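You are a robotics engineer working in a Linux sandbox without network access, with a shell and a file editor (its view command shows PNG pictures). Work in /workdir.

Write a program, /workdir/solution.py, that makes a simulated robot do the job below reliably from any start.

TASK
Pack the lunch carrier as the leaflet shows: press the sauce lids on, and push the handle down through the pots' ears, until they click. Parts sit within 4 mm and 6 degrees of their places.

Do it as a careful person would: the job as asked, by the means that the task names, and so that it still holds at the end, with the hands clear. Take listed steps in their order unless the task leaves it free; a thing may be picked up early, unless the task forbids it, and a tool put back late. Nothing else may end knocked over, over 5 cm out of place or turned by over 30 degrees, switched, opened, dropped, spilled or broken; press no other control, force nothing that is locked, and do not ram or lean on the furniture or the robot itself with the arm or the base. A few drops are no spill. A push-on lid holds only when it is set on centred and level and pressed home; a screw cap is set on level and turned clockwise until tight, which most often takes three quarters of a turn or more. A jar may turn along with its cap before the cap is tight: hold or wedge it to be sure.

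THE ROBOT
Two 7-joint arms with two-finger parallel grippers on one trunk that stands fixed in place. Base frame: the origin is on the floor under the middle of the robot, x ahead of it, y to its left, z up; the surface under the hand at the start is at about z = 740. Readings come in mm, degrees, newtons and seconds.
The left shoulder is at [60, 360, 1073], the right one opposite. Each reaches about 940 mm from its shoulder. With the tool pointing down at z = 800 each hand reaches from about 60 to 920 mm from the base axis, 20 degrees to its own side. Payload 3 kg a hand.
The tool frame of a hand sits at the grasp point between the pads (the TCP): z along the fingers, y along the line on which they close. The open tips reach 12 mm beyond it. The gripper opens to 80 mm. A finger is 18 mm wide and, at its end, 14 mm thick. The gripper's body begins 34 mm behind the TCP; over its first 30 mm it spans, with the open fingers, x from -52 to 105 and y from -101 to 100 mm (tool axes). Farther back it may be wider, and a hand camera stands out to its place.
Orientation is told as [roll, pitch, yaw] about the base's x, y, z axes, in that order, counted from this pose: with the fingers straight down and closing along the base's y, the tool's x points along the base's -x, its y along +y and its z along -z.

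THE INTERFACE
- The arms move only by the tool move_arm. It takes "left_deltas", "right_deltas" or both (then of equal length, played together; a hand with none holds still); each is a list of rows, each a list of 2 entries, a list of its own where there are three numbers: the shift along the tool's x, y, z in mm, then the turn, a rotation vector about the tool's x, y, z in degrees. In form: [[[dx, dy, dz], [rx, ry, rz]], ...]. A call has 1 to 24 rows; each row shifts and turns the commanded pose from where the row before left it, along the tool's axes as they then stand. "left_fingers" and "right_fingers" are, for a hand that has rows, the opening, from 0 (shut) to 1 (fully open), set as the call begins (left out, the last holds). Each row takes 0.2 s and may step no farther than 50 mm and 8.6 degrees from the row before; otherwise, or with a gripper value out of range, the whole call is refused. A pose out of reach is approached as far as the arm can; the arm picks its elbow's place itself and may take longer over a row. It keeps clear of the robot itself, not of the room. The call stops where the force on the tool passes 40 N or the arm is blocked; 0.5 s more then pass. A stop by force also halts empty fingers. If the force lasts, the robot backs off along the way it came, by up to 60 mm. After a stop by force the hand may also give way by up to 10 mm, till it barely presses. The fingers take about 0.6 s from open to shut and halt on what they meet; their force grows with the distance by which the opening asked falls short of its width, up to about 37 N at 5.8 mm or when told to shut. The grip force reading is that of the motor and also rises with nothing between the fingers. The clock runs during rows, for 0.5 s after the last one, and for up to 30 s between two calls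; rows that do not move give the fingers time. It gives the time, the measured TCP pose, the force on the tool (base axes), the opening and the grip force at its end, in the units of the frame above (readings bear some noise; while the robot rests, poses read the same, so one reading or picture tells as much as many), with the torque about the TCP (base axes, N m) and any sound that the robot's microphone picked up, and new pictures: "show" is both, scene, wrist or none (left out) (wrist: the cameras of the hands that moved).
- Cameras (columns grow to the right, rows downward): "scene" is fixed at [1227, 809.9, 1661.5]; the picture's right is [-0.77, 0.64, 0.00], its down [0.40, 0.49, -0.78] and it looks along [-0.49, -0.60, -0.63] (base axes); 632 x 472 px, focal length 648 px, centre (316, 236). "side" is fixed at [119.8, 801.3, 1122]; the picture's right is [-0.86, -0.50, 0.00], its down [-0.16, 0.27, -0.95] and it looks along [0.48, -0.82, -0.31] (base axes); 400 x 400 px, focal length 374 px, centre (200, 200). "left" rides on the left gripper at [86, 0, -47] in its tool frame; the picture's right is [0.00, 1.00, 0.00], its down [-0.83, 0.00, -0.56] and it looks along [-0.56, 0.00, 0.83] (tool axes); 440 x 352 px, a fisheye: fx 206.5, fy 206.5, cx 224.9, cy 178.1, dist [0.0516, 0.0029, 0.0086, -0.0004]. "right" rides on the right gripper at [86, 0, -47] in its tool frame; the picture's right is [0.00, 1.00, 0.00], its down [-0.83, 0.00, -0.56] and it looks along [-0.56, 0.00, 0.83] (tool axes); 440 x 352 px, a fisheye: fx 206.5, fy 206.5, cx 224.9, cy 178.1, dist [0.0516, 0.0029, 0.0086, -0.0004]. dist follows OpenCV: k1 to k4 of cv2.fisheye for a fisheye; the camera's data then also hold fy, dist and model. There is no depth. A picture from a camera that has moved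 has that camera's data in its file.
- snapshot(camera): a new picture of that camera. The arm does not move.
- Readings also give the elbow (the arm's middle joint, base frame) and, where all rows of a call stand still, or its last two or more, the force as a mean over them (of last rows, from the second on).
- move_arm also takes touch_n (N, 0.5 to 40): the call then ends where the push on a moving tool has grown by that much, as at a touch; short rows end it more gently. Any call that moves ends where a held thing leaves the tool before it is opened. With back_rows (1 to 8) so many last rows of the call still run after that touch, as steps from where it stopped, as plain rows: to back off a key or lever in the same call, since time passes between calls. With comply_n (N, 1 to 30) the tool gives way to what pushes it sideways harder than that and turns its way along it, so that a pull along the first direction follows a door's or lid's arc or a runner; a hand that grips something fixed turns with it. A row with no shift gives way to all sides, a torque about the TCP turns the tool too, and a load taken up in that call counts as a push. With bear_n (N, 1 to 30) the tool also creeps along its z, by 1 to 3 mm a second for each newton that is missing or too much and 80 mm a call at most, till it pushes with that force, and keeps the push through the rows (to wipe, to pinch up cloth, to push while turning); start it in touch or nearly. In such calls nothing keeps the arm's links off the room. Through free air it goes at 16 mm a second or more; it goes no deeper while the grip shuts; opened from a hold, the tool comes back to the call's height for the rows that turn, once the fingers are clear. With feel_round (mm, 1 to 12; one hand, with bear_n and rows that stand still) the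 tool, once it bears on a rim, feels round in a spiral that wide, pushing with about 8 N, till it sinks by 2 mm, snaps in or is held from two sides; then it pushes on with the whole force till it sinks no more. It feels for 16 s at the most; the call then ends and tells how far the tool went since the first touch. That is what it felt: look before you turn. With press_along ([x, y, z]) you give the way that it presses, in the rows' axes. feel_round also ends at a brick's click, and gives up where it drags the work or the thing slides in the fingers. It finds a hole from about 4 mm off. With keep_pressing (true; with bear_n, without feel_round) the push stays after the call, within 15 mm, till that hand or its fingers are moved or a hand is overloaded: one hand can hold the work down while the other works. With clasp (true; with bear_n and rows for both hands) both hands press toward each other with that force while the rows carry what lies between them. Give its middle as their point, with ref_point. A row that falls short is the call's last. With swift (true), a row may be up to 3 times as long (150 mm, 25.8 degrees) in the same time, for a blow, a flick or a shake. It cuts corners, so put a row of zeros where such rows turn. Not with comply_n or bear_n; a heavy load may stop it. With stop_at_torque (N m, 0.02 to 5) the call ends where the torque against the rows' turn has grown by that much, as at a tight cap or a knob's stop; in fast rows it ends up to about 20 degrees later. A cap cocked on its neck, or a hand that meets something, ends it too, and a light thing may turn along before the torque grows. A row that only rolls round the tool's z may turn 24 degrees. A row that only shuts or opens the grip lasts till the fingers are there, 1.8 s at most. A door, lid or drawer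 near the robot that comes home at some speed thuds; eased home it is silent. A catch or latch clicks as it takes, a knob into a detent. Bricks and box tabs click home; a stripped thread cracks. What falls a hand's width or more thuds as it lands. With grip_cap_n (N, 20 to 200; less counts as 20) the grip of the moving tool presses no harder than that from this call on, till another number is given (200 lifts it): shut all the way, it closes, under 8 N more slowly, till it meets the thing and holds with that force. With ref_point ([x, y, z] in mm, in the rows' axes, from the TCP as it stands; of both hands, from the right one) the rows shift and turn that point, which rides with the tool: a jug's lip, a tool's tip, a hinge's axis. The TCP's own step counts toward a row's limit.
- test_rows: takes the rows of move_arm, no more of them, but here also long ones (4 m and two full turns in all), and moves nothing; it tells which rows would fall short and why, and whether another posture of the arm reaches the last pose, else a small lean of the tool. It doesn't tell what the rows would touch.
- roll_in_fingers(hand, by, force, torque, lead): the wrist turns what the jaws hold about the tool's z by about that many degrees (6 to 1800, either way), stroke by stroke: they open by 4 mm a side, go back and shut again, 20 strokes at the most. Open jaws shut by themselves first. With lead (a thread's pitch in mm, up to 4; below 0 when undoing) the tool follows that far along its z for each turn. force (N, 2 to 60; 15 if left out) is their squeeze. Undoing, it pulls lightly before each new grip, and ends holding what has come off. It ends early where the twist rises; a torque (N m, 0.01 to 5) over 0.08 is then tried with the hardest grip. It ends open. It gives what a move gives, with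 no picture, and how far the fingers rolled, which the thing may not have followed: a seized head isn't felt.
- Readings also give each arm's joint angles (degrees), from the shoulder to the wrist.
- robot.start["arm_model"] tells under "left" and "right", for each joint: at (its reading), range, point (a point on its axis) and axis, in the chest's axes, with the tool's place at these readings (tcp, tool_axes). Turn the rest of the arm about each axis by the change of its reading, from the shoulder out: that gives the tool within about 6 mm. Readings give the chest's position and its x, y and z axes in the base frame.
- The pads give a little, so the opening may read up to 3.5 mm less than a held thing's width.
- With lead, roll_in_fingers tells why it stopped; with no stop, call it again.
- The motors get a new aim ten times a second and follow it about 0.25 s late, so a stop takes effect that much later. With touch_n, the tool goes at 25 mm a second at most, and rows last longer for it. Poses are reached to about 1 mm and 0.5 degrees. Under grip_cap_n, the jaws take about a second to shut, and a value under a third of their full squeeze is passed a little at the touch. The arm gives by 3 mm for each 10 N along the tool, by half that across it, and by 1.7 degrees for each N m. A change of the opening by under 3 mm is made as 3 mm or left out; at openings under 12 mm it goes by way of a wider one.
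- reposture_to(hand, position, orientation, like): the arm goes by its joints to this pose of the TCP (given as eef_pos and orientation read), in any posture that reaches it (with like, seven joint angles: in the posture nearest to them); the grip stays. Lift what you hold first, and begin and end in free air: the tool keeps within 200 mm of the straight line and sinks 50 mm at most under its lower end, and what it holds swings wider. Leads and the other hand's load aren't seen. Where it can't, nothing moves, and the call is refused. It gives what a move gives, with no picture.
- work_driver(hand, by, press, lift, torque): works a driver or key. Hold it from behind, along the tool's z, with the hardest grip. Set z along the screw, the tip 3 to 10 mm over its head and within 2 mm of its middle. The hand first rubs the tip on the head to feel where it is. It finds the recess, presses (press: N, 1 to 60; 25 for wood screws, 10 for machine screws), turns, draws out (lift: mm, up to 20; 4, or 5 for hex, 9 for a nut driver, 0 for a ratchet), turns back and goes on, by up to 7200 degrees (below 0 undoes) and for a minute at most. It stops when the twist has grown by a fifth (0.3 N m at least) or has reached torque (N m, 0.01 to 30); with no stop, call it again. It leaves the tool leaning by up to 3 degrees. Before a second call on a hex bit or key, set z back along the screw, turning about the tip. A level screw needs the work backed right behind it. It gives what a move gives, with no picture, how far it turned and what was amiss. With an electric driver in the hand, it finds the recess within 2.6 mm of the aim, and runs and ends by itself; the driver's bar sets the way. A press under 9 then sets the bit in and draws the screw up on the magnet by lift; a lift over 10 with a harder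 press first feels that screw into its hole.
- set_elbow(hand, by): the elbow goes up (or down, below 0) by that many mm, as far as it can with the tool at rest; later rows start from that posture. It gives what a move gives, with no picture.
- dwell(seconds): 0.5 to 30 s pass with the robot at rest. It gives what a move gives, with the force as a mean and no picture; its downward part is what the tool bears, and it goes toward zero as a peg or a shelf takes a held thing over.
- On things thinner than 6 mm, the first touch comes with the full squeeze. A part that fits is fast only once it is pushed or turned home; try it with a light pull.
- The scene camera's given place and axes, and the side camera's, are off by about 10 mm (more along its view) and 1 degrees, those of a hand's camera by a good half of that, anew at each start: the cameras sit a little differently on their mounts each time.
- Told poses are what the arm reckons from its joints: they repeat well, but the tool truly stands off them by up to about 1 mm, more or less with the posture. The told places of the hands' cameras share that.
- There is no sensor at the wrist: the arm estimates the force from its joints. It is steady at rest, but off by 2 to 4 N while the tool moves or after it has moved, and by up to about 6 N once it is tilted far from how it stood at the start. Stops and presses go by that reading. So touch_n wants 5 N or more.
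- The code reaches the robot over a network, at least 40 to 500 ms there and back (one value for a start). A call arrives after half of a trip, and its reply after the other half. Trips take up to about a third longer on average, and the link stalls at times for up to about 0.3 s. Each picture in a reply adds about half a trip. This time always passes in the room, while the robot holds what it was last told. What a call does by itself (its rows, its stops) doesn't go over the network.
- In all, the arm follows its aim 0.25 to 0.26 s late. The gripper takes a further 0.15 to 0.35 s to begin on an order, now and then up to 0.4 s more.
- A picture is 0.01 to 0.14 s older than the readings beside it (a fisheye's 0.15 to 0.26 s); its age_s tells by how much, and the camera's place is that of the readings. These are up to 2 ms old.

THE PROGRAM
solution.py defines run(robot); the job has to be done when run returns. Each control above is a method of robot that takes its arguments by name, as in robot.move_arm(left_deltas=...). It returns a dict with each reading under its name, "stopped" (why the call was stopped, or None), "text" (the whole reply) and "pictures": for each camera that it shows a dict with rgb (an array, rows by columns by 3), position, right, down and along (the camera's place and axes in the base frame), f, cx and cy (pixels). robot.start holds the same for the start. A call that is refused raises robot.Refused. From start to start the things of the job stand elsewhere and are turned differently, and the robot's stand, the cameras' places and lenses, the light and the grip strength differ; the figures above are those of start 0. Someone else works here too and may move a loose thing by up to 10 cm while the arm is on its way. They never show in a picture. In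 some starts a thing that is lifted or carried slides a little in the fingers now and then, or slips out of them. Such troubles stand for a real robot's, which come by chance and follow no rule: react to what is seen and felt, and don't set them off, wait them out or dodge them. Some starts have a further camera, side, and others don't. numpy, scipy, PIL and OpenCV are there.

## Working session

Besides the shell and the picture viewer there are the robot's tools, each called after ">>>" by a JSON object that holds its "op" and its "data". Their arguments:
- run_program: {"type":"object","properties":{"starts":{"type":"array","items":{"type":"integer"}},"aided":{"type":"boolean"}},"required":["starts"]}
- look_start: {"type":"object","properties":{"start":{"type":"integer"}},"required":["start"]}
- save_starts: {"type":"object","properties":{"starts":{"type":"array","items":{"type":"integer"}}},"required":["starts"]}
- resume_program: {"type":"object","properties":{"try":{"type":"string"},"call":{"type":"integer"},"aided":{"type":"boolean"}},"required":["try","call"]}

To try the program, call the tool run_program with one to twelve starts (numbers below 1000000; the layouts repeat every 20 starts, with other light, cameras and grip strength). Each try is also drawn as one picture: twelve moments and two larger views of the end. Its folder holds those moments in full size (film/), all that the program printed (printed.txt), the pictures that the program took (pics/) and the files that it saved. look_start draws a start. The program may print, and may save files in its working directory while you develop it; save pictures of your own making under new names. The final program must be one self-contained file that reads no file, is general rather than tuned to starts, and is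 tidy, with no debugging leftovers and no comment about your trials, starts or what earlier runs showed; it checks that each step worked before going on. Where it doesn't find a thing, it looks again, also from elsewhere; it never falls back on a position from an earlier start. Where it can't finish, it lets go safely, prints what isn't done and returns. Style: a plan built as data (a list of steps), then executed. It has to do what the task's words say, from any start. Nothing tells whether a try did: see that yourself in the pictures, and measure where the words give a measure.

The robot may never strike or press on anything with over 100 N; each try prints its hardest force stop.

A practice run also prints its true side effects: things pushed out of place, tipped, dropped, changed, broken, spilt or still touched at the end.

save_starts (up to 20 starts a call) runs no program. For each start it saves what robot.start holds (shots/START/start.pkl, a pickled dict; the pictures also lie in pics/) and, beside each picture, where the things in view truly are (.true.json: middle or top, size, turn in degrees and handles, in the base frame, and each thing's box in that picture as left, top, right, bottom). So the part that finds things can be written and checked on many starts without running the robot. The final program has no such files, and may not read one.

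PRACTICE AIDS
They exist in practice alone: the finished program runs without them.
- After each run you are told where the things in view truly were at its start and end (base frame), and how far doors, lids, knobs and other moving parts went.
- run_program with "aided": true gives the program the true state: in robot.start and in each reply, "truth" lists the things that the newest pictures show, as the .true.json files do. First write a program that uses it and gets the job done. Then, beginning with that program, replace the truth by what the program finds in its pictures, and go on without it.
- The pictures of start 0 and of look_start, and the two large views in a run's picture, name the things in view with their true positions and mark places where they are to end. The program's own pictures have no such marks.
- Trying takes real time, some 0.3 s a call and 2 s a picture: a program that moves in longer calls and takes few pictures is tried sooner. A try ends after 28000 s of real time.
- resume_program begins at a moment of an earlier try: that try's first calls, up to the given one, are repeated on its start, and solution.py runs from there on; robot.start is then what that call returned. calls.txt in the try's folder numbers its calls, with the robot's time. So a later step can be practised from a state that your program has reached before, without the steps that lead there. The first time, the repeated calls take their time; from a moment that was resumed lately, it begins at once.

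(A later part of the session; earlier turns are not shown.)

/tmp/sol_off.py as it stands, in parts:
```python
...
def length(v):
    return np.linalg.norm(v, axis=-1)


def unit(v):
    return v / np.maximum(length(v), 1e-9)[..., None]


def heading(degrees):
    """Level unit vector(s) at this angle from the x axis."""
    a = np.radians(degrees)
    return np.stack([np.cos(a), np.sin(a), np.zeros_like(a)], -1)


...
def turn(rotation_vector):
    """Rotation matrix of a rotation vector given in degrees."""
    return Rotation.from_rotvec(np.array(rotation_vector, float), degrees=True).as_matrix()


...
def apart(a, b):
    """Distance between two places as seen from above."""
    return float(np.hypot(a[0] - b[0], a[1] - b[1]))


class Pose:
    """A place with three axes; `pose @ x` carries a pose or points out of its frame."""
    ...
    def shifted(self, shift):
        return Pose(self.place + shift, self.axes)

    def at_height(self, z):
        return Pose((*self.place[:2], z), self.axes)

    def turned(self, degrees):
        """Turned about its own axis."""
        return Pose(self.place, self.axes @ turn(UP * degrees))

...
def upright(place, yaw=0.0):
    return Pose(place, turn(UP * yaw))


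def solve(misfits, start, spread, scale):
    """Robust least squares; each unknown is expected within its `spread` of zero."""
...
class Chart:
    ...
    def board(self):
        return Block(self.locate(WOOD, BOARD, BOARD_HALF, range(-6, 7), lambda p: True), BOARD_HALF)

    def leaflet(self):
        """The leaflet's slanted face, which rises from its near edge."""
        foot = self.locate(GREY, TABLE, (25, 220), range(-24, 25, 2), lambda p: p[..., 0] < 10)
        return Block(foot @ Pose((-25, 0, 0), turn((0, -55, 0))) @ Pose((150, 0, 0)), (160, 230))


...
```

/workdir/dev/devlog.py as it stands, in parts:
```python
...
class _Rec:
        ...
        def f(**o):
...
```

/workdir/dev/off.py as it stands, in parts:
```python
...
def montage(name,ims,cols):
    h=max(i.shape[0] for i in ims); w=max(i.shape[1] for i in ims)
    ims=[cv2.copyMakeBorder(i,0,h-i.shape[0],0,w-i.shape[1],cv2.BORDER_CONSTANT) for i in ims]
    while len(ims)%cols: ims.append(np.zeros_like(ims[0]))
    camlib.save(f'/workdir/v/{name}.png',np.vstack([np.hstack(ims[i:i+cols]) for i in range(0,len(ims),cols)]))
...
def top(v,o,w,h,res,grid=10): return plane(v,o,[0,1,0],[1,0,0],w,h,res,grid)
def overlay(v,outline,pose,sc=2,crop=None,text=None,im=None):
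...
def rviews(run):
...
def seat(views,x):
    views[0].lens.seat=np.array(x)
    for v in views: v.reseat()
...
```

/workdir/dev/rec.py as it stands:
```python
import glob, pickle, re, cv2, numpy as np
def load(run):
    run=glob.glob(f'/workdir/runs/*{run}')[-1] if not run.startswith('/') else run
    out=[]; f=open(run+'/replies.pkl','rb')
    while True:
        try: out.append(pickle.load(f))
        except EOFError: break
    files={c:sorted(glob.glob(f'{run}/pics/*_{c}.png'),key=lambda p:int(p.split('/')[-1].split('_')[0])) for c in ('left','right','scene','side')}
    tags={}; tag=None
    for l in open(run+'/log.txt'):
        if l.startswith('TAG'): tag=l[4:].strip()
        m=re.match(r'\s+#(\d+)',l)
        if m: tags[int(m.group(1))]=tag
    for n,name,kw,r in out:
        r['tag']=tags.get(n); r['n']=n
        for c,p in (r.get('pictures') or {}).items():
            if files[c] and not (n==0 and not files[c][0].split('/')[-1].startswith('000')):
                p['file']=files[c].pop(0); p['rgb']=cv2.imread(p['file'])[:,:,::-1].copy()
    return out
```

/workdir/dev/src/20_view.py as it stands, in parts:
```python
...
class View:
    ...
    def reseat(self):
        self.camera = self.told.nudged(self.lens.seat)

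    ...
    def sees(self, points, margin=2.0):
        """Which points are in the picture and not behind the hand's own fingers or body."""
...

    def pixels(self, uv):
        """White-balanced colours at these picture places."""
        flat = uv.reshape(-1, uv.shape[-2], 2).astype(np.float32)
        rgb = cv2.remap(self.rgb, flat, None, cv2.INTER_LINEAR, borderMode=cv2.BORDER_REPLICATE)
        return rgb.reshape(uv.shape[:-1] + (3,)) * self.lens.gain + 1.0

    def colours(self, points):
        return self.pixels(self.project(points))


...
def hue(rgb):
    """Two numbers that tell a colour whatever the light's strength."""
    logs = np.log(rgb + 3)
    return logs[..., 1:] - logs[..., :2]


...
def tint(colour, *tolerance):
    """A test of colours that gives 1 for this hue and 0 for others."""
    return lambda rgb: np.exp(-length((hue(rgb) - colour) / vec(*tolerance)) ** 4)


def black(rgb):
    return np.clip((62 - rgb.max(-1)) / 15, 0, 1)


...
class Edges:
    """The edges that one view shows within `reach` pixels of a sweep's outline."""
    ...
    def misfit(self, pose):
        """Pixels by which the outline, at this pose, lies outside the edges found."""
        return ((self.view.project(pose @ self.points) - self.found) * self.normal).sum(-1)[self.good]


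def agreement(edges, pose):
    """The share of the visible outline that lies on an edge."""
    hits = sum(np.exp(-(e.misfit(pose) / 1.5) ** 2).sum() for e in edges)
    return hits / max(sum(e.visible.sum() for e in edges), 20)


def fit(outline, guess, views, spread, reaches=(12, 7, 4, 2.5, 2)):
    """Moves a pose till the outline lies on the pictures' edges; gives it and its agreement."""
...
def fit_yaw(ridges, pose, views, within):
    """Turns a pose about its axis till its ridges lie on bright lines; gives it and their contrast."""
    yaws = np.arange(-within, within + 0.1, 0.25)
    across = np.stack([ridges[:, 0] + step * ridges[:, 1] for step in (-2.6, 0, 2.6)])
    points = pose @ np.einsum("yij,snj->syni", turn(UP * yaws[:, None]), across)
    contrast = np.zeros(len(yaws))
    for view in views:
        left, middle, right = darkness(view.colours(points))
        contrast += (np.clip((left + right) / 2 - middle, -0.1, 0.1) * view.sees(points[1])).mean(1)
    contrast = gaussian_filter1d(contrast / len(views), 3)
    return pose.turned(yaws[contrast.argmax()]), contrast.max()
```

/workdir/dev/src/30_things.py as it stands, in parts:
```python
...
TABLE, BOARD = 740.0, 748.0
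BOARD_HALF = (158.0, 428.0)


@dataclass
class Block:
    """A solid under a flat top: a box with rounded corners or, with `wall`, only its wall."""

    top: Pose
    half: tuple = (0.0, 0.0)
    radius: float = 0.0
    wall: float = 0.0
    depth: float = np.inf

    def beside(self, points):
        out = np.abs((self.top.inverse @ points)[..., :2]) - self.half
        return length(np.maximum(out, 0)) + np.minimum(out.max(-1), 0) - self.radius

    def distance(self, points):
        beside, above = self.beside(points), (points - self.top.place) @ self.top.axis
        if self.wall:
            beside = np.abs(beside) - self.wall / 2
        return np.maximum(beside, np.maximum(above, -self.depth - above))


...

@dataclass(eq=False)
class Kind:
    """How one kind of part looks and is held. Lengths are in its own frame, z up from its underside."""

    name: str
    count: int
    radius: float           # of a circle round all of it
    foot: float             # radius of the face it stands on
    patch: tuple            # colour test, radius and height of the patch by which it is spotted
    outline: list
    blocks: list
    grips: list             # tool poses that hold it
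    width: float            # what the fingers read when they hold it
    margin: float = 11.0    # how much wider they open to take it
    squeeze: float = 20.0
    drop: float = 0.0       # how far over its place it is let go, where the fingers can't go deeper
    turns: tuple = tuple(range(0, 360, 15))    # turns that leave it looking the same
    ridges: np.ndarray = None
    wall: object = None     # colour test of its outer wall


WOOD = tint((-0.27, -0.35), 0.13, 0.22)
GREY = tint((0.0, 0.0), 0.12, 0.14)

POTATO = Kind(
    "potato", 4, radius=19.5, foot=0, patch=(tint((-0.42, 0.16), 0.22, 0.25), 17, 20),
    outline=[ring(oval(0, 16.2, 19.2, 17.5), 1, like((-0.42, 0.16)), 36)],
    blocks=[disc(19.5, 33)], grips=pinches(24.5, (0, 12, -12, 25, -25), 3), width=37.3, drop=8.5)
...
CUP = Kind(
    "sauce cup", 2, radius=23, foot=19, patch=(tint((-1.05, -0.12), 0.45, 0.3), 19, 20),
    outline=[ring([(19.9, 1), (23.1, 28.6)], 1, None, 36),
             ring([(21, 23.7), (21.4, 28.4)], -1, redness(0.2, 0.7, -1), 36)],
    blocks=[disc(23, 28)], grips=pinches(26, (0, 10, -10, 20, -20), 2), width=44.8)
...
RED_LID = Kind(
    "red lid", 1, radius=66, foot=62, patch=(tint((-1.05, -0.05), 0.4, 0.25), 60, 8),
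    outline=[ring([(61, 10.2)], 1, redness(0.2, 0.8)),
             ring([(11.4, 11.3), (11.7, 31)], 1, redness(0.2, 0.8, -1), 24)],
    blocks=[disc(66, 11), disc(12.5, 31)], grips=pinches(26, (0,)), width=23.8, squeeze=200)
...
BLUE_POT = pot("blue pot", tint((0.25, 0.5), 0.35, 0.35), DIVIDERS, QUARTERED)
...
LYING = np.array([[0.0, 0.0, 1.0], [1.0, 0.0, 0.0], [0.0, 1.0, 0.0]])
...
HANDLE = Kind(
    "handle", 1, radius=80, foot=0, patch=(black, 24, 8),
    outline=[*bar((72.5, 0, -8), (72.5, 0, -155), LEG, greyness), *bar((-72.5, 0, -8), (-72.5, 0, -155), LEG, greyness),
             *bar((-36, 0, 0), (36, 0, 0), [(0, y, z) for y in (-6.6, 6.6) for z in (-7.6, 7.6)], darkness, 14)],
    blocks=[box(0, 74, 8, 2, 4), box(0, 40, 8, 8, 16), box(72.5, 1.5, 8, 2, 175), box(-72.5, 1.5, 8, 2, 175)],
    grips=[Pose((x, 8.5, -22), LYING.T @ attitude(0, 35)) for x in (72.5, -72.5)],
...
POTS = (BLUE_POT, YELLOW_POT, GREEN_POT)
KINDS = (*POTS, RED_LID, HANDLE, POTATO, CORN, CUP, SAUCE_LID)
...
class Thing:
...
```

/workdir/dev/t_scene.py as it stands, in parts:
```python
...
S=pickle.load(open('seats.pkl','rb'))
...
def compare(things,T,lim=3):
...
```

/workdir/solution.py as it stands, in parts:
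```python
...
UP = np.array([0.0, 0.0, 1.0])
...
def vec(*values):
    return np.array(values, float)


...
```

```bash
cd /workdir/dev; cat > src/40_scene.py <<'E'


# ---------------------------------------------------------------- finding things

SURE = 0.5      # the agreement from which a fitted outline is believed


class Chart:
    """Several views, laid over each other on level planes round a place."""

    CELL = 3.0

    def __init__(self, views, middle=(660, -150), half=(300, 720)):
        x, y = (np.arange(m - h, m + h, self.CELL) for m, h in zip(middle, half))
        self.grid = np.stack([*np.meshgrid(x, y, indexing="ij"), np.zeros((len(x), len(y)))], -1)
        self.views, self.planes = views, {}

    def share(self, test, z):
        """How well each cell at height z passes a colour test; near views count most."""
        if z not in self.planes:
            points = self.grid + z * UP
            weights = [view.sees(points) * (300 / length(points - view.camera.place)) ** 6 for view in self.views]
            self.planes[z] = [view.colours(points) for view in self.views], weights / (sum(weights) + 1e-3)
        return sum(test(rgb) * weight for rgb, weight in zip(*self.planes[z])).astype(np.float32)

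    def spots(self, patch, floor=BOARD, hidden=()):
        """Level poses at which the chart shows a patch, the likeliest first; none under `hidden`."""
        share, reach = self.share(patch.test, floor + patch.height), patch.radius + length(vec(*patch.half))
        steps = np.arange(-((reach + 24) // self.CELL), (reach + 24) // self.CELL + 1) * self.CELL
        cells, scores = np.stack(np.broadcast_arrays(steps[:, None], steps, 0.0), -1), []
        for yaw in patch.yaws:
            out = Block(upright((0, 0, 0), yaw), patch.half, patch.radius).beside(cells) - patch.radius / 8
            inside, around = out < -patch.radius / 8, (out > patch.radius / 8) & (out < 12)
            scores.append(cv2.filter2D(share, -1, inside / inside.sum() - around / around.sum(),
                                       borderType=cv2.BORDER_CONSTANT))
        scores = np.array(scores)
        for block in hidden:
            scores[:, block.distance(self.grid + (floor + 2) * UP) < 0] = 0
        while scores.max() > 0.28:
            k, i, j = np.unravel_index(scores.argmax(), scores.shape)
            scores[:, length(self.grid - self.grid[i, j]) < 1.7 * reach] = 0
            yield upright(self.grid[i, j] + floor * UP, patch.yaws[k])


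def nearest(views, place):
    """Those views that show a place best."""
    far = {view: length(view.camera.place - place) + 1e3 * (not view.sees(place, margin=6)) for view in views}
    return [view for view in sorted(far, key=far.get)[:4] if far[view] < min(far.values()) + 130]


def measure(kind, guess, views, spread, yaw_within=5):
    """Fits a part to the views; gives its pose and their agreement with it."""
    pose, agreed = fit(kind.outline, guess, views, spread)
    if kind.ridges is not None:
        pose = fit_yaw(kind.ridges, pose, views, yaw_within)
    return pose, agreed


def wall_share(kind, place, views):
    """How much of a pot's outer wall, where the views face it, has the colour of this kind."""
    outward = heading(np.arange(0, 360, 6))
    points, seen = place + 65 * outward + 22 * UP, [np.zeros(5)]
    for view in views:
        faced = view.sees(points) & ((unit(view.camera.place - points) * outward).sum(-1) > 0.3)
        seen.append(kind.wall(view.colours(points))[faced])
    return np.concatenate(seen).mean()


def rough_pots(views):
    """Where the pots stand, roughly, by a camera whose seat is not yet known."""
    fits = [fit(BLUE_POT.outline, spot, nearest(views, spot.place), (15, 15, 25, 0, 0, 0), (16, 10, 6, 4))
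            for spot in itertools.islice(Chart(views).spots(BLUE_POT.patch), 8)]
    return [pose.at_height(BOARD) for pose, agreed in sorted(fits, key=lambda f: -f[1])[:len(POTS)] if agreed > 0.3]


def calibrate(lens, views):
    """Finds how a camera truly sits on its hand, from the pots' rims seen from many sides."""
    pots = rough_pots(views)
    change = np.zeros(6 + 2 * len(pots))

    def apply(x):
        lens.seat = x[:6]
        for view in views:
            view.reseat()
        return [pose.shifted((*shift, 0)) for pose, shift in zip(pots, x[6:].reshape(-1, 2))]

    def misfits(x):
        return np.concatenate([e.misfit(pose) for group, pose in zip(edges, apply(x)) for e in group])

    if not pots:
        return False
    for reach in (16, 10, 6, 4, 3, 2):
        edges = [[Edges(view, sweep, pose, reach) for view in views for sweep in BLUE_POT.outline]
                 for pose in apply(change)]
        change = solve(misfits, change, np.repeat((10, 1, 20), (3, 3, len(change) - 6)), max(0.5, reach / 5))
    return max(agreement(group, pose) for group, pose in zip(edges, apply(change))) > SURE


class Scene:
    """What is known of the work place: the board, the leaflet and every part seen so far."""

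    def __init__(self, board, leaflet_foot):
        self.board = Block(board, BOARD_PATCH.half)
        self.leaflet = Block(leaflet_foot @ Pose((-25, 0, 0), turn((0, -55, 0))) @ Pose((150, 0, 0)), (160, 230))
        self.things = []

    def all(self, kind):
        return [thing for thing in self.things if thing.kind is kind]

    def blocks(self, but=None):
        """All that a hand must keep off; fingertips may come close to the board and the table."""
        ground = [replace(self.board, top=self.board.top.shifted(-3 * UP)), Block(Pose((0, 0, TABLE - 3)), (3e3, 3e3))]
        return [*ground, self.leaflet, *(block for thing in self.things if thing is not but for block in thing.blocks)]

    def rests(self, kind, spot):
        """The ways in which a part may lie at a spot, each with how far its pose may be off."""
        if kind is HANDLE:
            return [(spot.at_height(BOARD + 8).turned(side) @ Pose(axes=LYING), (10, 0, 10, 0, 5, 0)) for side in (0, 180)]
        out, steps = self.board.beside(spot.place), 4 * np.eye(3)
        rests = [(spot.at_height(z), (8, 8, 0.5, 0.3, 0.3, 0))
                 for z, possible in ((BOARD, out < 8), (TABLE, out > kind.foot - 8)) if possible]
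        if kind.foot and -20 < out < kind.foot + 8:
            outward = unit(self.board.beside(spot.place + steps) - self.board.beside(spot.place - steps))
            tilt = np.arctan2(BOARD - TABLE, kind.foot + max(out - 0.3 * kind.patch.height, -3))
            place = spot.at_height(TABLE).place + np.sin(tilt) * (kind.foot * UP - kind.patch.height * outward)
            rests.append((Pose(place, turn(np.cross(UP, outward) * np.degrees(tilt))), (8, 8, 2, 6, 6, 0)))
        return rests

    def examine(self, kind, spot, views):
        """The best fit of a loose part at a spot; a level one is favoured."""
        fits = [measure(kind, guess, views, spread, 90) for guess, spread in self.rests(kind, spot)]
        return max(fits, key=lambda f: f[1] - 0.04 * (kind is not HANDLE and f[0].tilt > 3))

    def sightings(self, kind, chart):
        """The poses of the loose parts of a kind that a chart shows, the surest first."""
        covers = [thing for thing in self.things if thing.kind in (*POTS, RED_LID) and (thing.packed or not kind.wall)]
        hidden = [self.leaflet] + [Block(thing.pose.shifted(50 * UP), radius=66) for thing in covers if thing.kind is not kind]
        fits = [self.examine(kind, spot, nearest(chart.views, spot.place))
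                for spot in itertools.islice(chart.spots(kind.patch, hidden=hidden), kind.count + 3)
                if not kind.wall or wall_share(kind, spot.place, chart.views) > 0.15]
        poses = []
        for pose, agreed in sorted(fits, key=lambda f: -f[1]):
            if agreed > SURE and all(apart(pose.place, other.place) > kind.radius for other in poses):
                poses.append(pose)
        return poses

    def notice(self, chart):
        """Brings the loose parts up to date from a chart; gives those that it shows."""
        seen = []
        for kind in KINDS:
            loose = [thing for thing in self.all(kind) if not thing.packed]
            unknown = kind.count - len(self.all(kind))
            poses = self.sightings(kind, chart)[:len(loose) + unknown] if loose or unknown else []
            loose += [Thing(kind, Pose()) for _ in range(len(poses) - len(loose))]
            gaps = np.array([[apart(pose.place, thing.pose.place) ** 0.5 for thing in loose] for pose in poses])
            for i, j in zip(*linear_sum_assignment(gaps.reshape(len(poses), len(loose)))):
                loose[j].pose = poses[i]
                seen.append(loose[j])
            self.things += [thing for thing in seen if thing not in self.things]
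        return seen
E
python3 - <<'E'
s=open('src/30_things.py').read()
s=s.replace('BOARD_HALF = (158.0, 428.0)\n','')
s=s.replace('''@dataclass(eq=False)
class Kind:''','''@dataclass
class Patch:
    """An area of one colour by which something is spotted from above."""

    test: object
    height: float = 0.0
    radius: float = 0.0
    half: tuple = (0.0, 0.0)
    yaws: tuple = (0,)


@dataclass(eq=False)
class Kind:''')
s=s.replace("patch: tuple            # colour test, radius and height of the patch by which it is spotted","patch: Patch")
s=s.replace('''GREY = tint((0.0, 0.0), 0.12, 0.14)
''','''GREY = tint((0.0, 0.0), 0.12, 0.14)
TABLE_TOP = tint((0.19, 0.15), 0.1, 0.12)
BOARD_PATCH = Patch(lambda rgb: WOOD(rgb) - TABLE_TOP(rgb), half=(158, 428), yaws=range(-6, 7))
LEAFLET_PATCH = Patch(lambda rgb: GREY(rgb) - TABLE_TOP(rgb), half=(25, 220), yaws=range(-24, 25, 2))
''')
import re
s=re.sub(r'patch=\((tint\(.*?\), [\d.]+, [\d.]+\)|GREY), (\d+), (\d+)\)',lambda m:f'patch=Patch({m[1]}, {m[3]}, {m[2]})',s)
s=s.replace('patch=(black, 24, 8)','patch=Patch(black, 8, half=(7, 39), yaws=range(0, 180, 10))')
open('src/30_things.py','w').write(s)
s=open('src/20_view.py').read()
s=s.replace('''    contrast = gaussian_filter1d(contrast / len(views), 3)
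    return pose.turned(yaws[contrast.argmax()]), contrast.max()''','''    return pose.turned(yaws[gaussian_filter1d(contrast, 3).argmax()])''').replace(' lie on bright lines; gives it and their contrast."""',' lie on bright lines."""')
s=s.replace("return np.clip((62 - rgb.max(-1)) / 15, 0, 1)","return np.clip((75 - rgb.max(-1)) / 20, 0, 1) * (length(hue(rgb)) < 0.25)")
open('src/20_view.py','w').write(s)
E
grep -n "patch=" src/30_things.py | cut -c1-150
cat > t_cand.py <<'E'
from t_scene import *
for s in map(int,sys.argv[1:]):
    T,VV=rviews(f'006_start{s}'); W=[]
    for h in VV:
        V=[v for v in VV[h] if v.tag.startswith(('cal','survey'))]; print(len(rough_pots(V[:3])),end=' '); calibrate(V[0].lens,V); W+=V
    c=Chart(W); sc=Scene(next(c.spots(BOARD_PATCH)),next(c.spots(LEAFLET_PATCH,TABLE))); t=time.time(); sc.notice(c); print(s,round(time.time()-t),'board',sc.board.top.place,round(sc.board.top.yaw,1),'leaf',sc.leaflet.top@vec(-150,0,0),round(sc.leaflet.top.yaw), compare(sc.things,T))
    for k in KINDS[3:]:
        print('   ',k.name,' '.join(f'{sc.examine(k,p,nearest(W,p.place))[1]:.2f}' for p in itertools.islice(c.spots(k.patch,hidden=[sc.leaflet]),k.count+3)),end=';')
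    print()
E
python3 t_cand.py 21 22 28 33 35 37
```

```text
81:    "potato", 4, radius=19.5, foot=0, patch=Patch(tint((-0.42, 0.16), 0.22, 0.25), 20, 17),
86:    "corn slice", 4, radius=19, foot=18, patch=Patch(tint((-0.11, -0.31), 0.1, 0.2), 20, 17),
91:    "sauce cup", 2, radius=23, foot=19, patch=Patch(tint((-1.05, -0.12), 0.45, 0.3), 20, 19),
97:    "sauce lid", 2, radius=25.5, foot=25, patch=Patch(tint((-0.66, -0.55), 0.22, 0.42), 8, 24),
102:    "red lid", 1, radius=66, foot=62, patch=Patch(tint((-1.05, -0.05), 0.4, 0.25), 8, 60),
117:        name, 1, radius=80, foot=58, patch=Patch(GREY, 44, 62),
133:    "handle", 1, radius=80, foot=0, patch=Patch(black, 8, half=(7, 39), yaws=range(0, 180, 10)),
3 3 21 4 board [ 597. -102.  748.] 1.0 leaf [353. 348. 740.] 0 ['COUNT red lid 0', 'handle [ 680. -435.] -0.3', 'COUNT sauce cup 0', 'COUNT sauce lid 0']
    red lid 0.20 0.27 0.18;    handle 0.59 0.03 0.14 0.20;    potato 0.91 0.90 0.86 0.98 0.23;    corn slice 0.78 0.81 0.75 0.83;    sauce cup 0.38 0.24 0.23 0.20 0.22;    sauce lid 0.13 0.32 0.32;
3 3 22 4 board [597. -57. 748.] 0.0 leaf [ 353. -477.  740.] 0 ['COUNT handle 0', 'COUNT potato 2', 'COUNT corn slice 2']
    red lid 0.78;    handle 0.06;    potato 0.89 0.86;    corn slice 0.78 0.81;    sauce cup 0.74 0.36 0.62 0.29 0.24;    sauce lid 0.86 0.88 0.31;
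3 3 28 3 board [ 603. -273.  748.] 1.0 leaf [356. 141. 740.] 0 ['COUNT red lid 0', 'handle [ 685. -604.] 0.3', 'COUNT sauce cup 0', 'COUNT sauce lid 0']
    red lid 0.23 0.14;    handle 0.59 0.13 0.09;    potato 0.81 0.91 0.94 0.88;    corn slice 0.85 0.75 0.89 0.71;    sauce cup 0.31 0.32 0.26 0.20 0.44;    sauce lid ;
3 3 33 4 board [ 600. -153.  748.] 1.0 leaf [353. 246. 740.] 0 ['COUNT red lid 0', 'handle [ 681. -487.] -0.2', 'COUNT sauce cup 0', 'COUNT sauce lid 0']
    red lid 0.17 0.33;    handle 0.72 0.06 0.11;    potato 0.91 0.93 0.90 0.90 0.27 0.31;    corn slice 0.86 0.73 0.93 0.84;    sauce cup 0.41 0.21 0.29 0.32 0.31;    sauce lid 0.31 0.27;
3 3 35 5 board [600. -54. 748.] 0.0 leaf [ 359. -477.  740.] 0 ['COUNT handle 0', 'COUNT corn slice 2', 'sauce cup@[566.0, 393.0, 758.0] e[ 0.8 -0.6 -1.1] yaw0.0 tilt18/15']
    red lid 0.78;    handle 0.11 0.22 0.12 0.05;    potato 0.90 0.93 0.88 0.89 0.13;    corn slice 0.55 0.74 0.16;    sauce cup 0.67 0.38 0.53 0.24 0.21;    sauce lid 0.88 0.93 0.26 0.23 0.53;
3 3 37 4 board [ 600. -198.  748.] 1.0 leaf [353. 243. 740.] 0 ['COUNT red lid 0', 'handle [ 684. -530.] 0.3', 'COUNT sauce cup 0', 'COUNT sauce lid 0']
    red lid 0.18 0.27 0.19;    handle 0.70 0.23 0.11 0.05;    potato 0.94 0.88 0.93 0.90 0.30;    corn slice 0.89 0.87 0.85 0.90;    sauce cup 0.42 0.23 0.30 0.28 0.28;    sauce lid ;
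```

```bash
cd /workdir/dev; python3 - <<'E'
s=open('src/40_scene.py').read()
s=s.replace('''            out = Block(upright((0, 0, 0), yaw), patch.half, patch.radius).beside(cells) - patch.radius / 8
            inside, around = out < -patch.radius / 8, (out > patch.radius / 8) & (out < 12)
''','''            out = Block(upright((0, 0, 0), yaw), patch.half, patch.radius).beside(cells)
            inside, around = (out > -24) & (out < 0), (out > patch.radius / 6) & (out < 21)
''')
open('src/40_scene.py','w').write(s)
E
sed -i 's/half=(158, 428)/half=(159, 430)/' src/30_things.py
sed -i 's/next(c.spots(LEAFLET_PATCH,TABLE))/next(p for p in c.spots(LEAFLET_PATCH,TABLE) if p.place[0]>600)/' t_cand.py; python3 t_cand.py 21 22 28 33 35 37
cat > t_board.py <<'E'
from t_scene import *
for s in (21,28,35):
    T,VV=rviews(f'006_start{s}'); W=[]
    for h in VV:
        seat(VV[h],S[s,h]); W+=[v for v in VV[h] if v.tag.startswith('survey')]
    y0=[t for t in T if 'yellow' in t['name']][0]['centre'][1]-175
    c=Chart(W); w=c.share(lambda r:np.clip(-hue(r)[...,0],-.1,.2),748)
    x=c.grid[:,0,0]; y=c.grid[0,:,1]
    px=np.median(w[:,abs(y-y0+200)<180],1); py=np.median(w[abs(x-560)<100],0)
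    cross=lambda t,p:[round(float(t[i]+3*(p[i]-.05)/(p[i]-p[i+1])),1) for i in range(len(t)-1) if (p[i]-.05)*(p[i+1]-.05)<0]
    print(cross(x,px),cross(y-y0,py))
E
python3 t_board.py
```

```text
3 3 21 5 board [ 600. -102.  748.] 0.0 leaf [794.06 -49.26 740.  ] -4 ['handle [ 680. -435.] -0.3', 'sauce lid@[629.0, 331.0, 752.0] e[ 0.6  0.7 -3. ] yaw0.0 tilt13/17']
    red lid 0.78 0.20 0.27;    handle 0.59 0.03 0.14 0.20;    potato 0.91 0.90 0.86 0.98;    corn slice 0.78 0.81 0.75 0.83;    sauce cup 0.71 0.34 0.65 0.24 0.30;    sauce lid 0.89 0.89 0.13 0.32 0.32;
3 3 22 4 board [597. -54. 748.] 0.0 leaf [794.02 -39.87 740.  ] 2 ['handle [ 678. -388.] -0.3', 'corn slice@[763.0, -373.0, 759.0] e[-1.1 -1.9  0. ] yaw0.0 tilt26/29']
    red lid 0.78 0.27 0.24;    handle 0.59 0.25 0.09 0.06;    potato 0.89 0.84 0.86 0.87;    corn slice 0.78 0.92 0.78 0.81;    sauce cup 0.74 0.62 0.37 0.28 0.29;    sauce lid 0.86 0.88 0.31;
3 3 28 3 board [ 603. -267.  748.] 0.0 leaf [ 785. -264.  740.] 0 ['handle [ 685. -604.] 0.3']
    red lid 0.83 0.23;    handle 0.59 0.13 0.09 0.10;    potato 0.81 0.91 0.94 0.88;    corn slice 0.85 0.89 0.75 0.71;    sauce cup 0.74 0.60 0.31 0.32 0.35;    sauce lid 0.91 0.92;
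3 3 33 4 board [ 600. -153.  748.] 0.0 leaf [ 824. -159.  740.] 0 ['handle [ 681. -487.] -0.2', 'COUNT sauce cup 1']
    red lid 0.72 0.18;    handle 0.72 0.11 0.06 0.06;    potato 0.93 0.91 0.90 0.90 0.46 0.45;    corn slice 0.86 0.73 0.93 0.84;    sauce cup 0.66 0.41 0.21 0.26 0.18;    sauce lid 0.90 0.89 0.31 0.08;
3 3 35 5 board [600. -51. 748.] 0.0 leaf [ 830. -120.  740.] 0 ['handle [ 681. -384.] -0.1', 'sauce cup@[566.0, 393.0, 758.0] e[ 0.8 -0.6 -1. ] yaw0.0 tilt18/15']
    red lid 0.78 0.19 0.21;    handle 0.54 0.22 0.11 0.22;    potato 0.90 0.89 0.93 0.88;    corn slice 0.55 0.74 0.74 0.89 0.16;    sauce cup 0.67 0.36 0.31 0.52 0.22;    sauce lid 0.88 0.93 0.26 0.23 0.53;
3 3 37 4 board [ 600. -198.  748.] 0.0 leaf [ 839.06 -196.26  740.  ] -4 ['handle [ 684. -530.] 0.3']
    red lid 0.79 0.16 0.27;    handle 0.70 0.23 0.11 0.03;    potato 0.94 0.93 0.88 0.90;    corn slice 0.87 0.89 0.90 0.86;    sauce cup 0.85 0.61 0.42 0.22 0.24;    sauce lid 0.90 0.90;
[402.8, 439.7, 759.5] [-695.5, -430.2, 449.6]
[402.3, 443.8, 763.5] [-430.1, 134.2, 216.5, 431.9, 717.9]
[403.7, 441.5, 760.5, 904.2, 932.3] [-696.2, -430.6, 144.0, 217.5, 432.2, 437.2, 455.9]
```

```bash
cd /workdir/dev; sed -i 's/half=(159, 430)/half=(160, 430)/' src/30_things.py; cat > t_cup.py <<'E'
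from t_scene import *
ims=[]
for s in (33,35,37):
    T,VV=rviews(f'006_start{s}'); W=[]
    for h in VV:
        seat(VV[h],S[s,h]); W+=[v for v in VV[h] if v.tag.startswith(('cal','survey'))]
    c=Chart(W); sc=Scene(next(c.spots(BOARD_PATCH)),next(p for p in c.spots(LEAFLET_PATCH,TABLE) if p.place[0]>600))
    u=max((t for t in T if 'chilli' in t['name']),key=lambda t:t['centre'][1]); print(u['centre'],u['tilt'])
    sp=list(itertools.islice(c.spots(CUP.patch,hidden=[sc.leaflet]),8)); print([p.place[:2] for p in sp])
    p=min(sp,key=lambda p:apart(p.place,u['centre'])); V=nearest(W,p.place)
    for g,spr in sc.rests(CUP,p):
        q,a=measure(CUP,g,V,spr); print('  ',g.place,round(g.tilt),'->',q.place,round(q.tilt),round(a,2))
    ims+=[cv2.resize(overlay(v,CUP.outline,q,6,330),None,fx=1,fy=1) for v in (V+V+V)[:4]]
montage('a',ims,4)
E
python3 t_cup.py
```

```text
[564.0, 289.0, 759.0] 17
[array([561., 162.]), array([ 831., -276.]), array([ 696., -645.]), array([780., 171.]), array([729., 207.]), array([ 702., -702.]), array([738., 174.]), array([ 714., -744.])]
   [561. 162. 748.] 0 -> [560.53 158.6  748.28] 0 0.66
[566.0, 393.0, 758.0] 15
[array([555., 306.]), array([ 837., -237.]), array([ 696., -546.]), array([567., 396.]), array([777., 351.]), array([750., 324.]), array([ 702., -600.]), array([ 834., -552.])]
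   [567. 396. 740.] 0 -> [567.27 393.85 739.83] 0 0.45
   [567.   390.85 744.9 ] 15 -> [566.86 388.02 744.24] 18 0.53
[551.0, 231.0, 762.0] 0
[array([561., 117.]), array([552., 234.]), array([ 837., -315.]), array([ 693., -690.]), array([747., 159.]), array([714., 156.]), array([768., 186.]), array([ 834., -852.])]
   [552. 234. 748.] 0 -> [551.08 232.32 748.43] 0 0.62
   [552.16 225.06 748.5 ] 27 -> [551.51 229.56 746.53] 7 0.63
```

View /workdir/v/a.png

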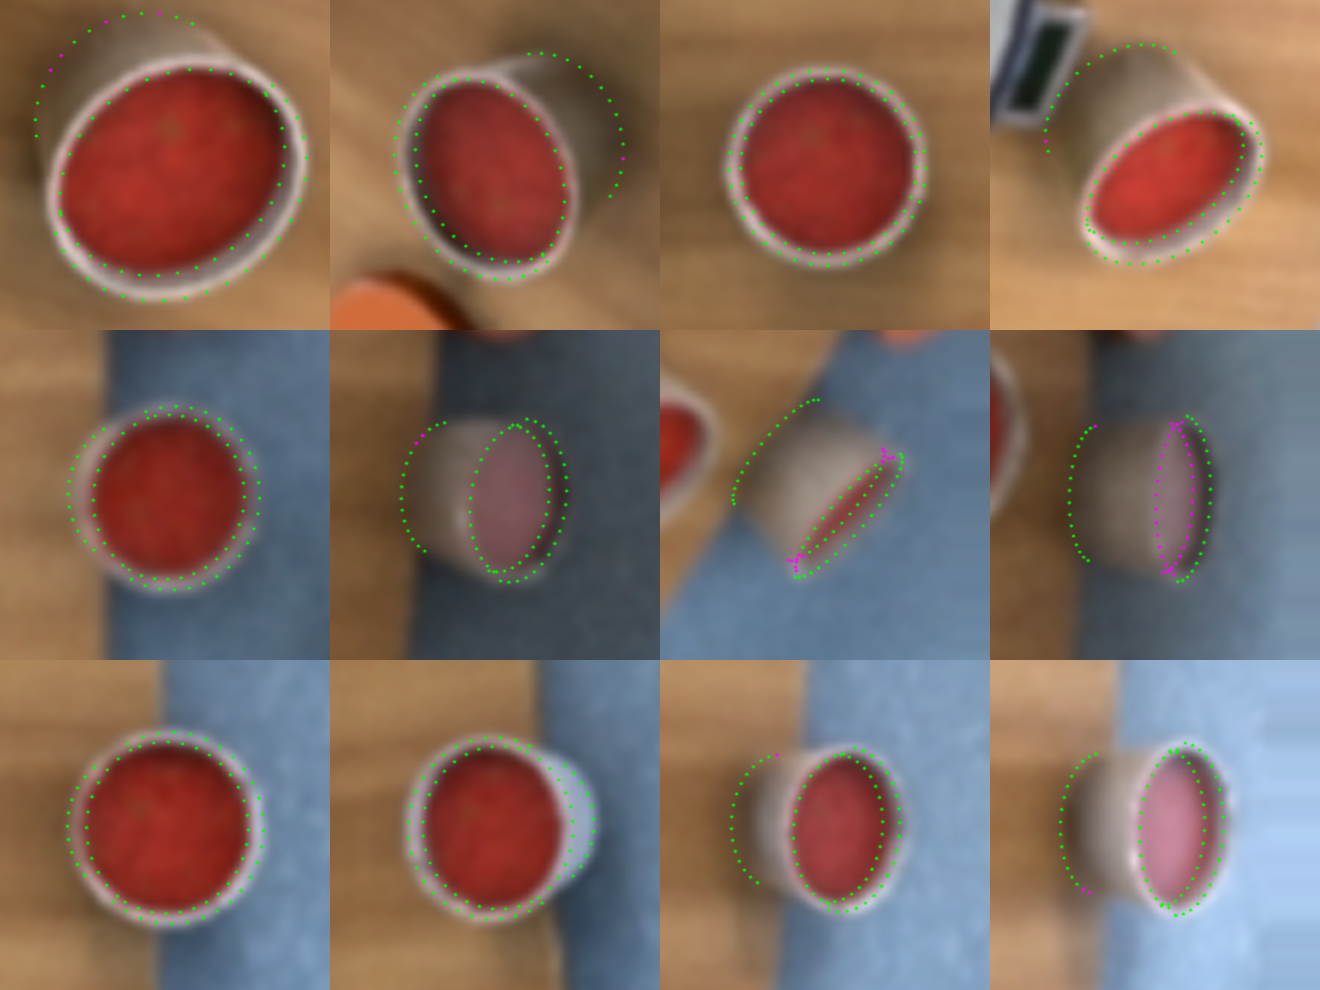

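```bash
cd /workdir/dev; python3 - <<'E'
s=open('src/40_scene.py').read()
s=s.replace('''view.sees(points) * (300 / length(points - view.camera.place)) ** 6 for''','''view.sees(points) * view.clarity(points) ** 4 for''')
s=s.replace('''    far = {view: length(view.camera.place - place) + 1e3 * (not view.sees(place, margin=6)) for view in views}
    return [view for view in sorted(far, key=far.get)[:4] if far[view] < min(far.values()) + 130]
''','''    clear = {view: view.clarity(place) * (1 if view.sees(place, margin=6) else 0.1) for view in views}
    return [view for view in sorted(clear, key=clear.get)[-4:] if clear[view] >= 0.55 * max(clear.values())]
''').replace('near views count most','clear views count most').replace('def nearest(','def clearest(').replace('nearest(','clearest(').replace('+ 1e-3)','+ 1e-4)')
open('src/40_scene.py','w').write(s)
s=open('src/20_view.py').read()
s=s.replace('''    def pixels(self''','''    def clarity(self, points):
        """About 1 for a place seen from straight above at 300 mm; less from afar or aslant."""
        ray = self.camera.place - points
        return 300 * ray[..., 2] ** 2 / length(ray) ** 3

    def pixels(self''')
open('src/20_view.py','w').write(s)
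E
sed -i 's/nearest(/clearest(/g' t_*.py; python3 t_cand.py 21 22 28 33 35 37
```

```text
3 3 21 4 board [ 600. -102.  748.] 0.0 leaf [794.06 -46.26 740.  ] -4 ['handle [ 679. -435.] -0.1', 'corn slice@[779.0, -367.0, 753.0] e[-1.9  0.1  3. ] yaw0.0 tilt20/0', 'sauce cup@[526.0, 342.0, 759.0] e[ 0.5  1.4 -1.6] yaw0.0 tilt19/15']
    red lid 0.76 0.20 0.31;    handle 0.69 0.20 0.15 0.12;    potato 0.95 0.92 0.90 0.98 0.33;    corn slice 0.82 0.81 0.76 0.94;    sauce cup 0.73 0.74 0.33 0.24 0.30;    sauce lid 0.89 0.97 0.32 0.32;
3 3 22 4 board [600. -54. 748.] 0.0 leaf [791.02 -36.87 740.  ] 2 ['handle [ 678. -388.] -0.3', 'corn slice@[763.0, -373.0, 759.0] e[-1.1 -1.9  0. ] yaw0.0 tilt26/29']
    red lid 0.80 0.27 0.25;    handle 0.59 0.25 0.08 0.12;    potato 0.91 0.87 0.90 0.90;    corn slice 0.78 0.83 0.92 0.81;    sauce cup 0.63 0.76 0.32 0.31 0.29;    sauce lid 0.85 0.94;
3 3 28 4 board [ 603. -270.  748.] 0.0 leaf [ 785. -261.  740.] 0 ['handle [ 685. -604.] 0.3']
    red lid 0.83 0.23;    handle 0.59 0.09 0.10 0.06;    potato 0.96 0.97 0.80 0.88;    corn slice 0.94 0.88 0.78 0.86;    sauce cup 0.62 0.78 0.37 0.32 0.31;    sauce lid 0.87 0.93;
3 3 33 4 board [ 600. -153.  748.] 0.0 leaf [ 824. -147.  740.] 0 ['handle [ 681. -487.] -0.2', 'sauce cup@[564.0, 289.0, 759.0] e[ 0.7 -2.3 -0.8] yaw0.0 tilt21/17']
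    red lid 0.79 0.20 0.33;    handle 0.73 0.12 0.04 0.14;    potato 0.95 0.97 0.92 0.91 0.47 0.45;    corn slice 0.95 0.84 0.87 0.89;    sauce cup 0.70 0.40 0.75 0.21 0.27;    sauce lid 0.90 0.92 0.32;
3 3 35 4 board [600. -51. 748.] 0.0 leaf [ 830. -102.  740.] 0 ['handle [ 681. -384.] -0.1', 'sauce cup@[566.0, 393.0, 758.0] e[ 0.6 -0.6 -1. ] yaw0.0 tilt18/15']
    red lid 0.78 0.19 0.21;    handle 0.54 0.29 0.22 0.10;    potato 0.95 0.89 0.93 0.90;    corn slice 0.64 0.66 0.76 0.92 0.16 0.51;    sauce cup 0.66 0.67 0.38 0.31 0.27;    sauce lid 0.91 0.90 0.53 0.22;
3 3 37 4 board [ 603. -198.  748.] 0.0 leaf [ 842.06 -184.26  740.  ] -4 ['handle [ 684. -530.] 0.3', 'corn slice@[777.0, -489.0, 757.0] e[-4.9 -0.4  3.9] yaw0.0 tilt0/17']
    red lid 0.81 0.21 0.21;    handle 0.70 0.13 0.12 0.03;    potato 0.96 0.92 0.94 0.90;    corn slice 0.86 0.89 0.94 0.60;    sauce cup 0.67 0.78 0.42 0.30 0.29;    sauce lid 0.92 0.91;
```

```bash
cd /workdir/dev; grep -h -E "grip_cap" ../runs/007_start0/log.txt | cut -c1-170 | head -5; grep -h -i -E "stopp|heard|reach" ../runs/0{07,09,10,11,12}_start0/log.txt | sed 's/.* g [-0-9. ]*//' | cut -c1-200 | sort | uniq -c | sort -rn | head; python3 - <<'E'
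import rec
for run in ('007_start0','012_start0','011_start0'):
  for n,name,kw,r in rec.load(run):
    if r.get('stopped') or 'heard' in r.get('text','') or 'reach' in r.get('text',''): print(n,repr(r['stopped']),[k for k in r if not k.startswith(('left','right'))],[l for l in r['text'].split('\n') if not l.startswith(('t:','chest','left_','right_'))][:3])
E
```

```text
   #6 r t16 n5  {'grip_cap_n': 200, 'fingers': 0.0} [637.3, 79.9, 789.7] [-0.1, 0.1, 134.8] F [-0.5, 0.0, 1.9] g 3.5 37.0
   #23 r t47 n5  {'grip_cap_n': 200, 'fingers': 0.0} [475.9, 79.6, 790.2] [0.0, 0.0, 134.8] F [-1.6, 1.9, 0.4] g 3.5 37.4
   #41 l t85 n5  {'grip_cap_n': 200, 'fingers': 0.0} [727.0, 351.9, 773.7] [0.0, 0.0, 0.0] F [-1.6, 0.6, 1.6] g 23.8 36.9
   #58 r t120 n5  {'grip_cap_n': 200, 'fingers': 0.0} [659.4, -316.4, 764.5] [-0.3, 35.6, -0.1] F [1.4, 0.5, 0.6] g 2.4 37.3 J [-11  59  21  75 -14  85  12]
      2 stopped in row 7 (right hand): the force on the tool changed by as much as was asked; the commanded pose now lies on the row's line, as far along as t
      2 stopped in row 10 (right hand): the force on the tool changed by as much as was asked; the commanded pose now lies on the row's line, as far along as 
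      2 heard: snap
      1 stopped in row 9 (left hand): the force on the tool changed by as much as was asked; the commanded pose now lies on the row's line, as far along as th
      1 stopped in row 8 (right hand): the force on the tool changed by as much as was asked; the commanded pose now lies on the row's line, as far along as t
      1 stopped in row 12 (left hand): the force on the tool changed by as much as was asked; the commanded pose now lies on the row's line, as far along as t
      1 J [ -20   53   67  115 -123   63  112] stopped in row 7 (right hand): the force on the tool changed by as much as was asked; the commanded pose now lies on the row's line, as far along as t
12 "stopped in row 10 (right hand): the force on the tool changed by as much as was asked; the commanded pose now lies on the row's line, as far along as the tool got" ['stopped', 'text', 't', 'chest position', 'chest axes', 'stopped in row 10 (right hand)', 'truth', 'pictures', 'tag', 'n'] ["right joints allow a turn about the tool's z of: [260.0, -140.0]", "stopped in row 10 (right hand): the force on the tool changed by as much as was asked; the commanded pose now lies on the row's line, as far along as the tool got"]
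32 "stopped in row 10 (right hand): the force on the tool changed by as much as was asked; the commanded pose now lies on the row's line, as far along as the tool got" ['stopped', 'text', 't', 'chest position', 'chest axes', 'stopped in row 10 (right hand)', 'truth', 'pictures', 'tag', 'n'] ["right joints allow a turn about the tool's z of: [260.0, -130.0]", "stopped in row 10 (right hand): the force on the tool changed by as much as was asked; the commanded pose now lies on the row's line, as far along as the tool got"]
39 "stopped in row 9 (left hand): the force on the tool changed by as much as was asked; the commanded pose now lies on the row's line, as far along as the tool got" ['stopped', 'text', 't', 'chest position', 'chest axes', 'stopped in row 9 (left hand)', 'truth', 'pictures', 'tag', 'n'] ["left joints allow a turn about the tool's z of: [240.0, -140.0]", "stopped in row 9 (left hand): the force on the tool changed by as much as was asked; the commanded pose now lies on the row's line, as far along as the tool got"]
50 "stopped in row 12 (left hand): the force on the tool changed by as much as was asked; the commanded pose now lies on the row's line, as far along as the tool got" ['stopped', 'text', 't', 'chest position', 'chest axes', 'stopped in row 12 (left hand)', 'truth', 'pictures', 'tag', 'n'] ["left joints allow a turn about the tool's z of: [270.0, -90.0]", "stopped in row 12 (left hand): the force on the tool changed by as much as was asked; the commanded pose now lies on the row's line, as far along as the tool got"]
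9 "stopped in row 8 (right hand): the force on the tool changed by as much as was asked; the commanded pose now lies on the row's line, as far along as the tool got" ['stopped', 'text', 't', 'chest position', 'chest axes', 'stopped in row 8 (right hand)', 'truth', 'pictures', 'tag', 'n'] ["right joints allow a turn about the tool's z of: [170.0, -180.0]", "stopped in row 8 (right hand): the force on the tool changed by as much as was asked; the commanded pose now lies on the row's line, as far along as the tool got"]
14 None ['stopped', 'text', 't', 'chest position', 'chest axes', 'heard', 'truth', 'pictures', 'tag', 'n'] ["right joints allow a turn about the tool's z of: [170.0, -180.0]", 'heard: snap']
5 None ['stopped', 'text', 't', 'chest position', 'chest axes', 'heard', 'truth', 'pictures', 'tag', 'n'] ["right joints allow a turn about the tool's z of: [170.0, -180.0]", 'heard: snap']
```

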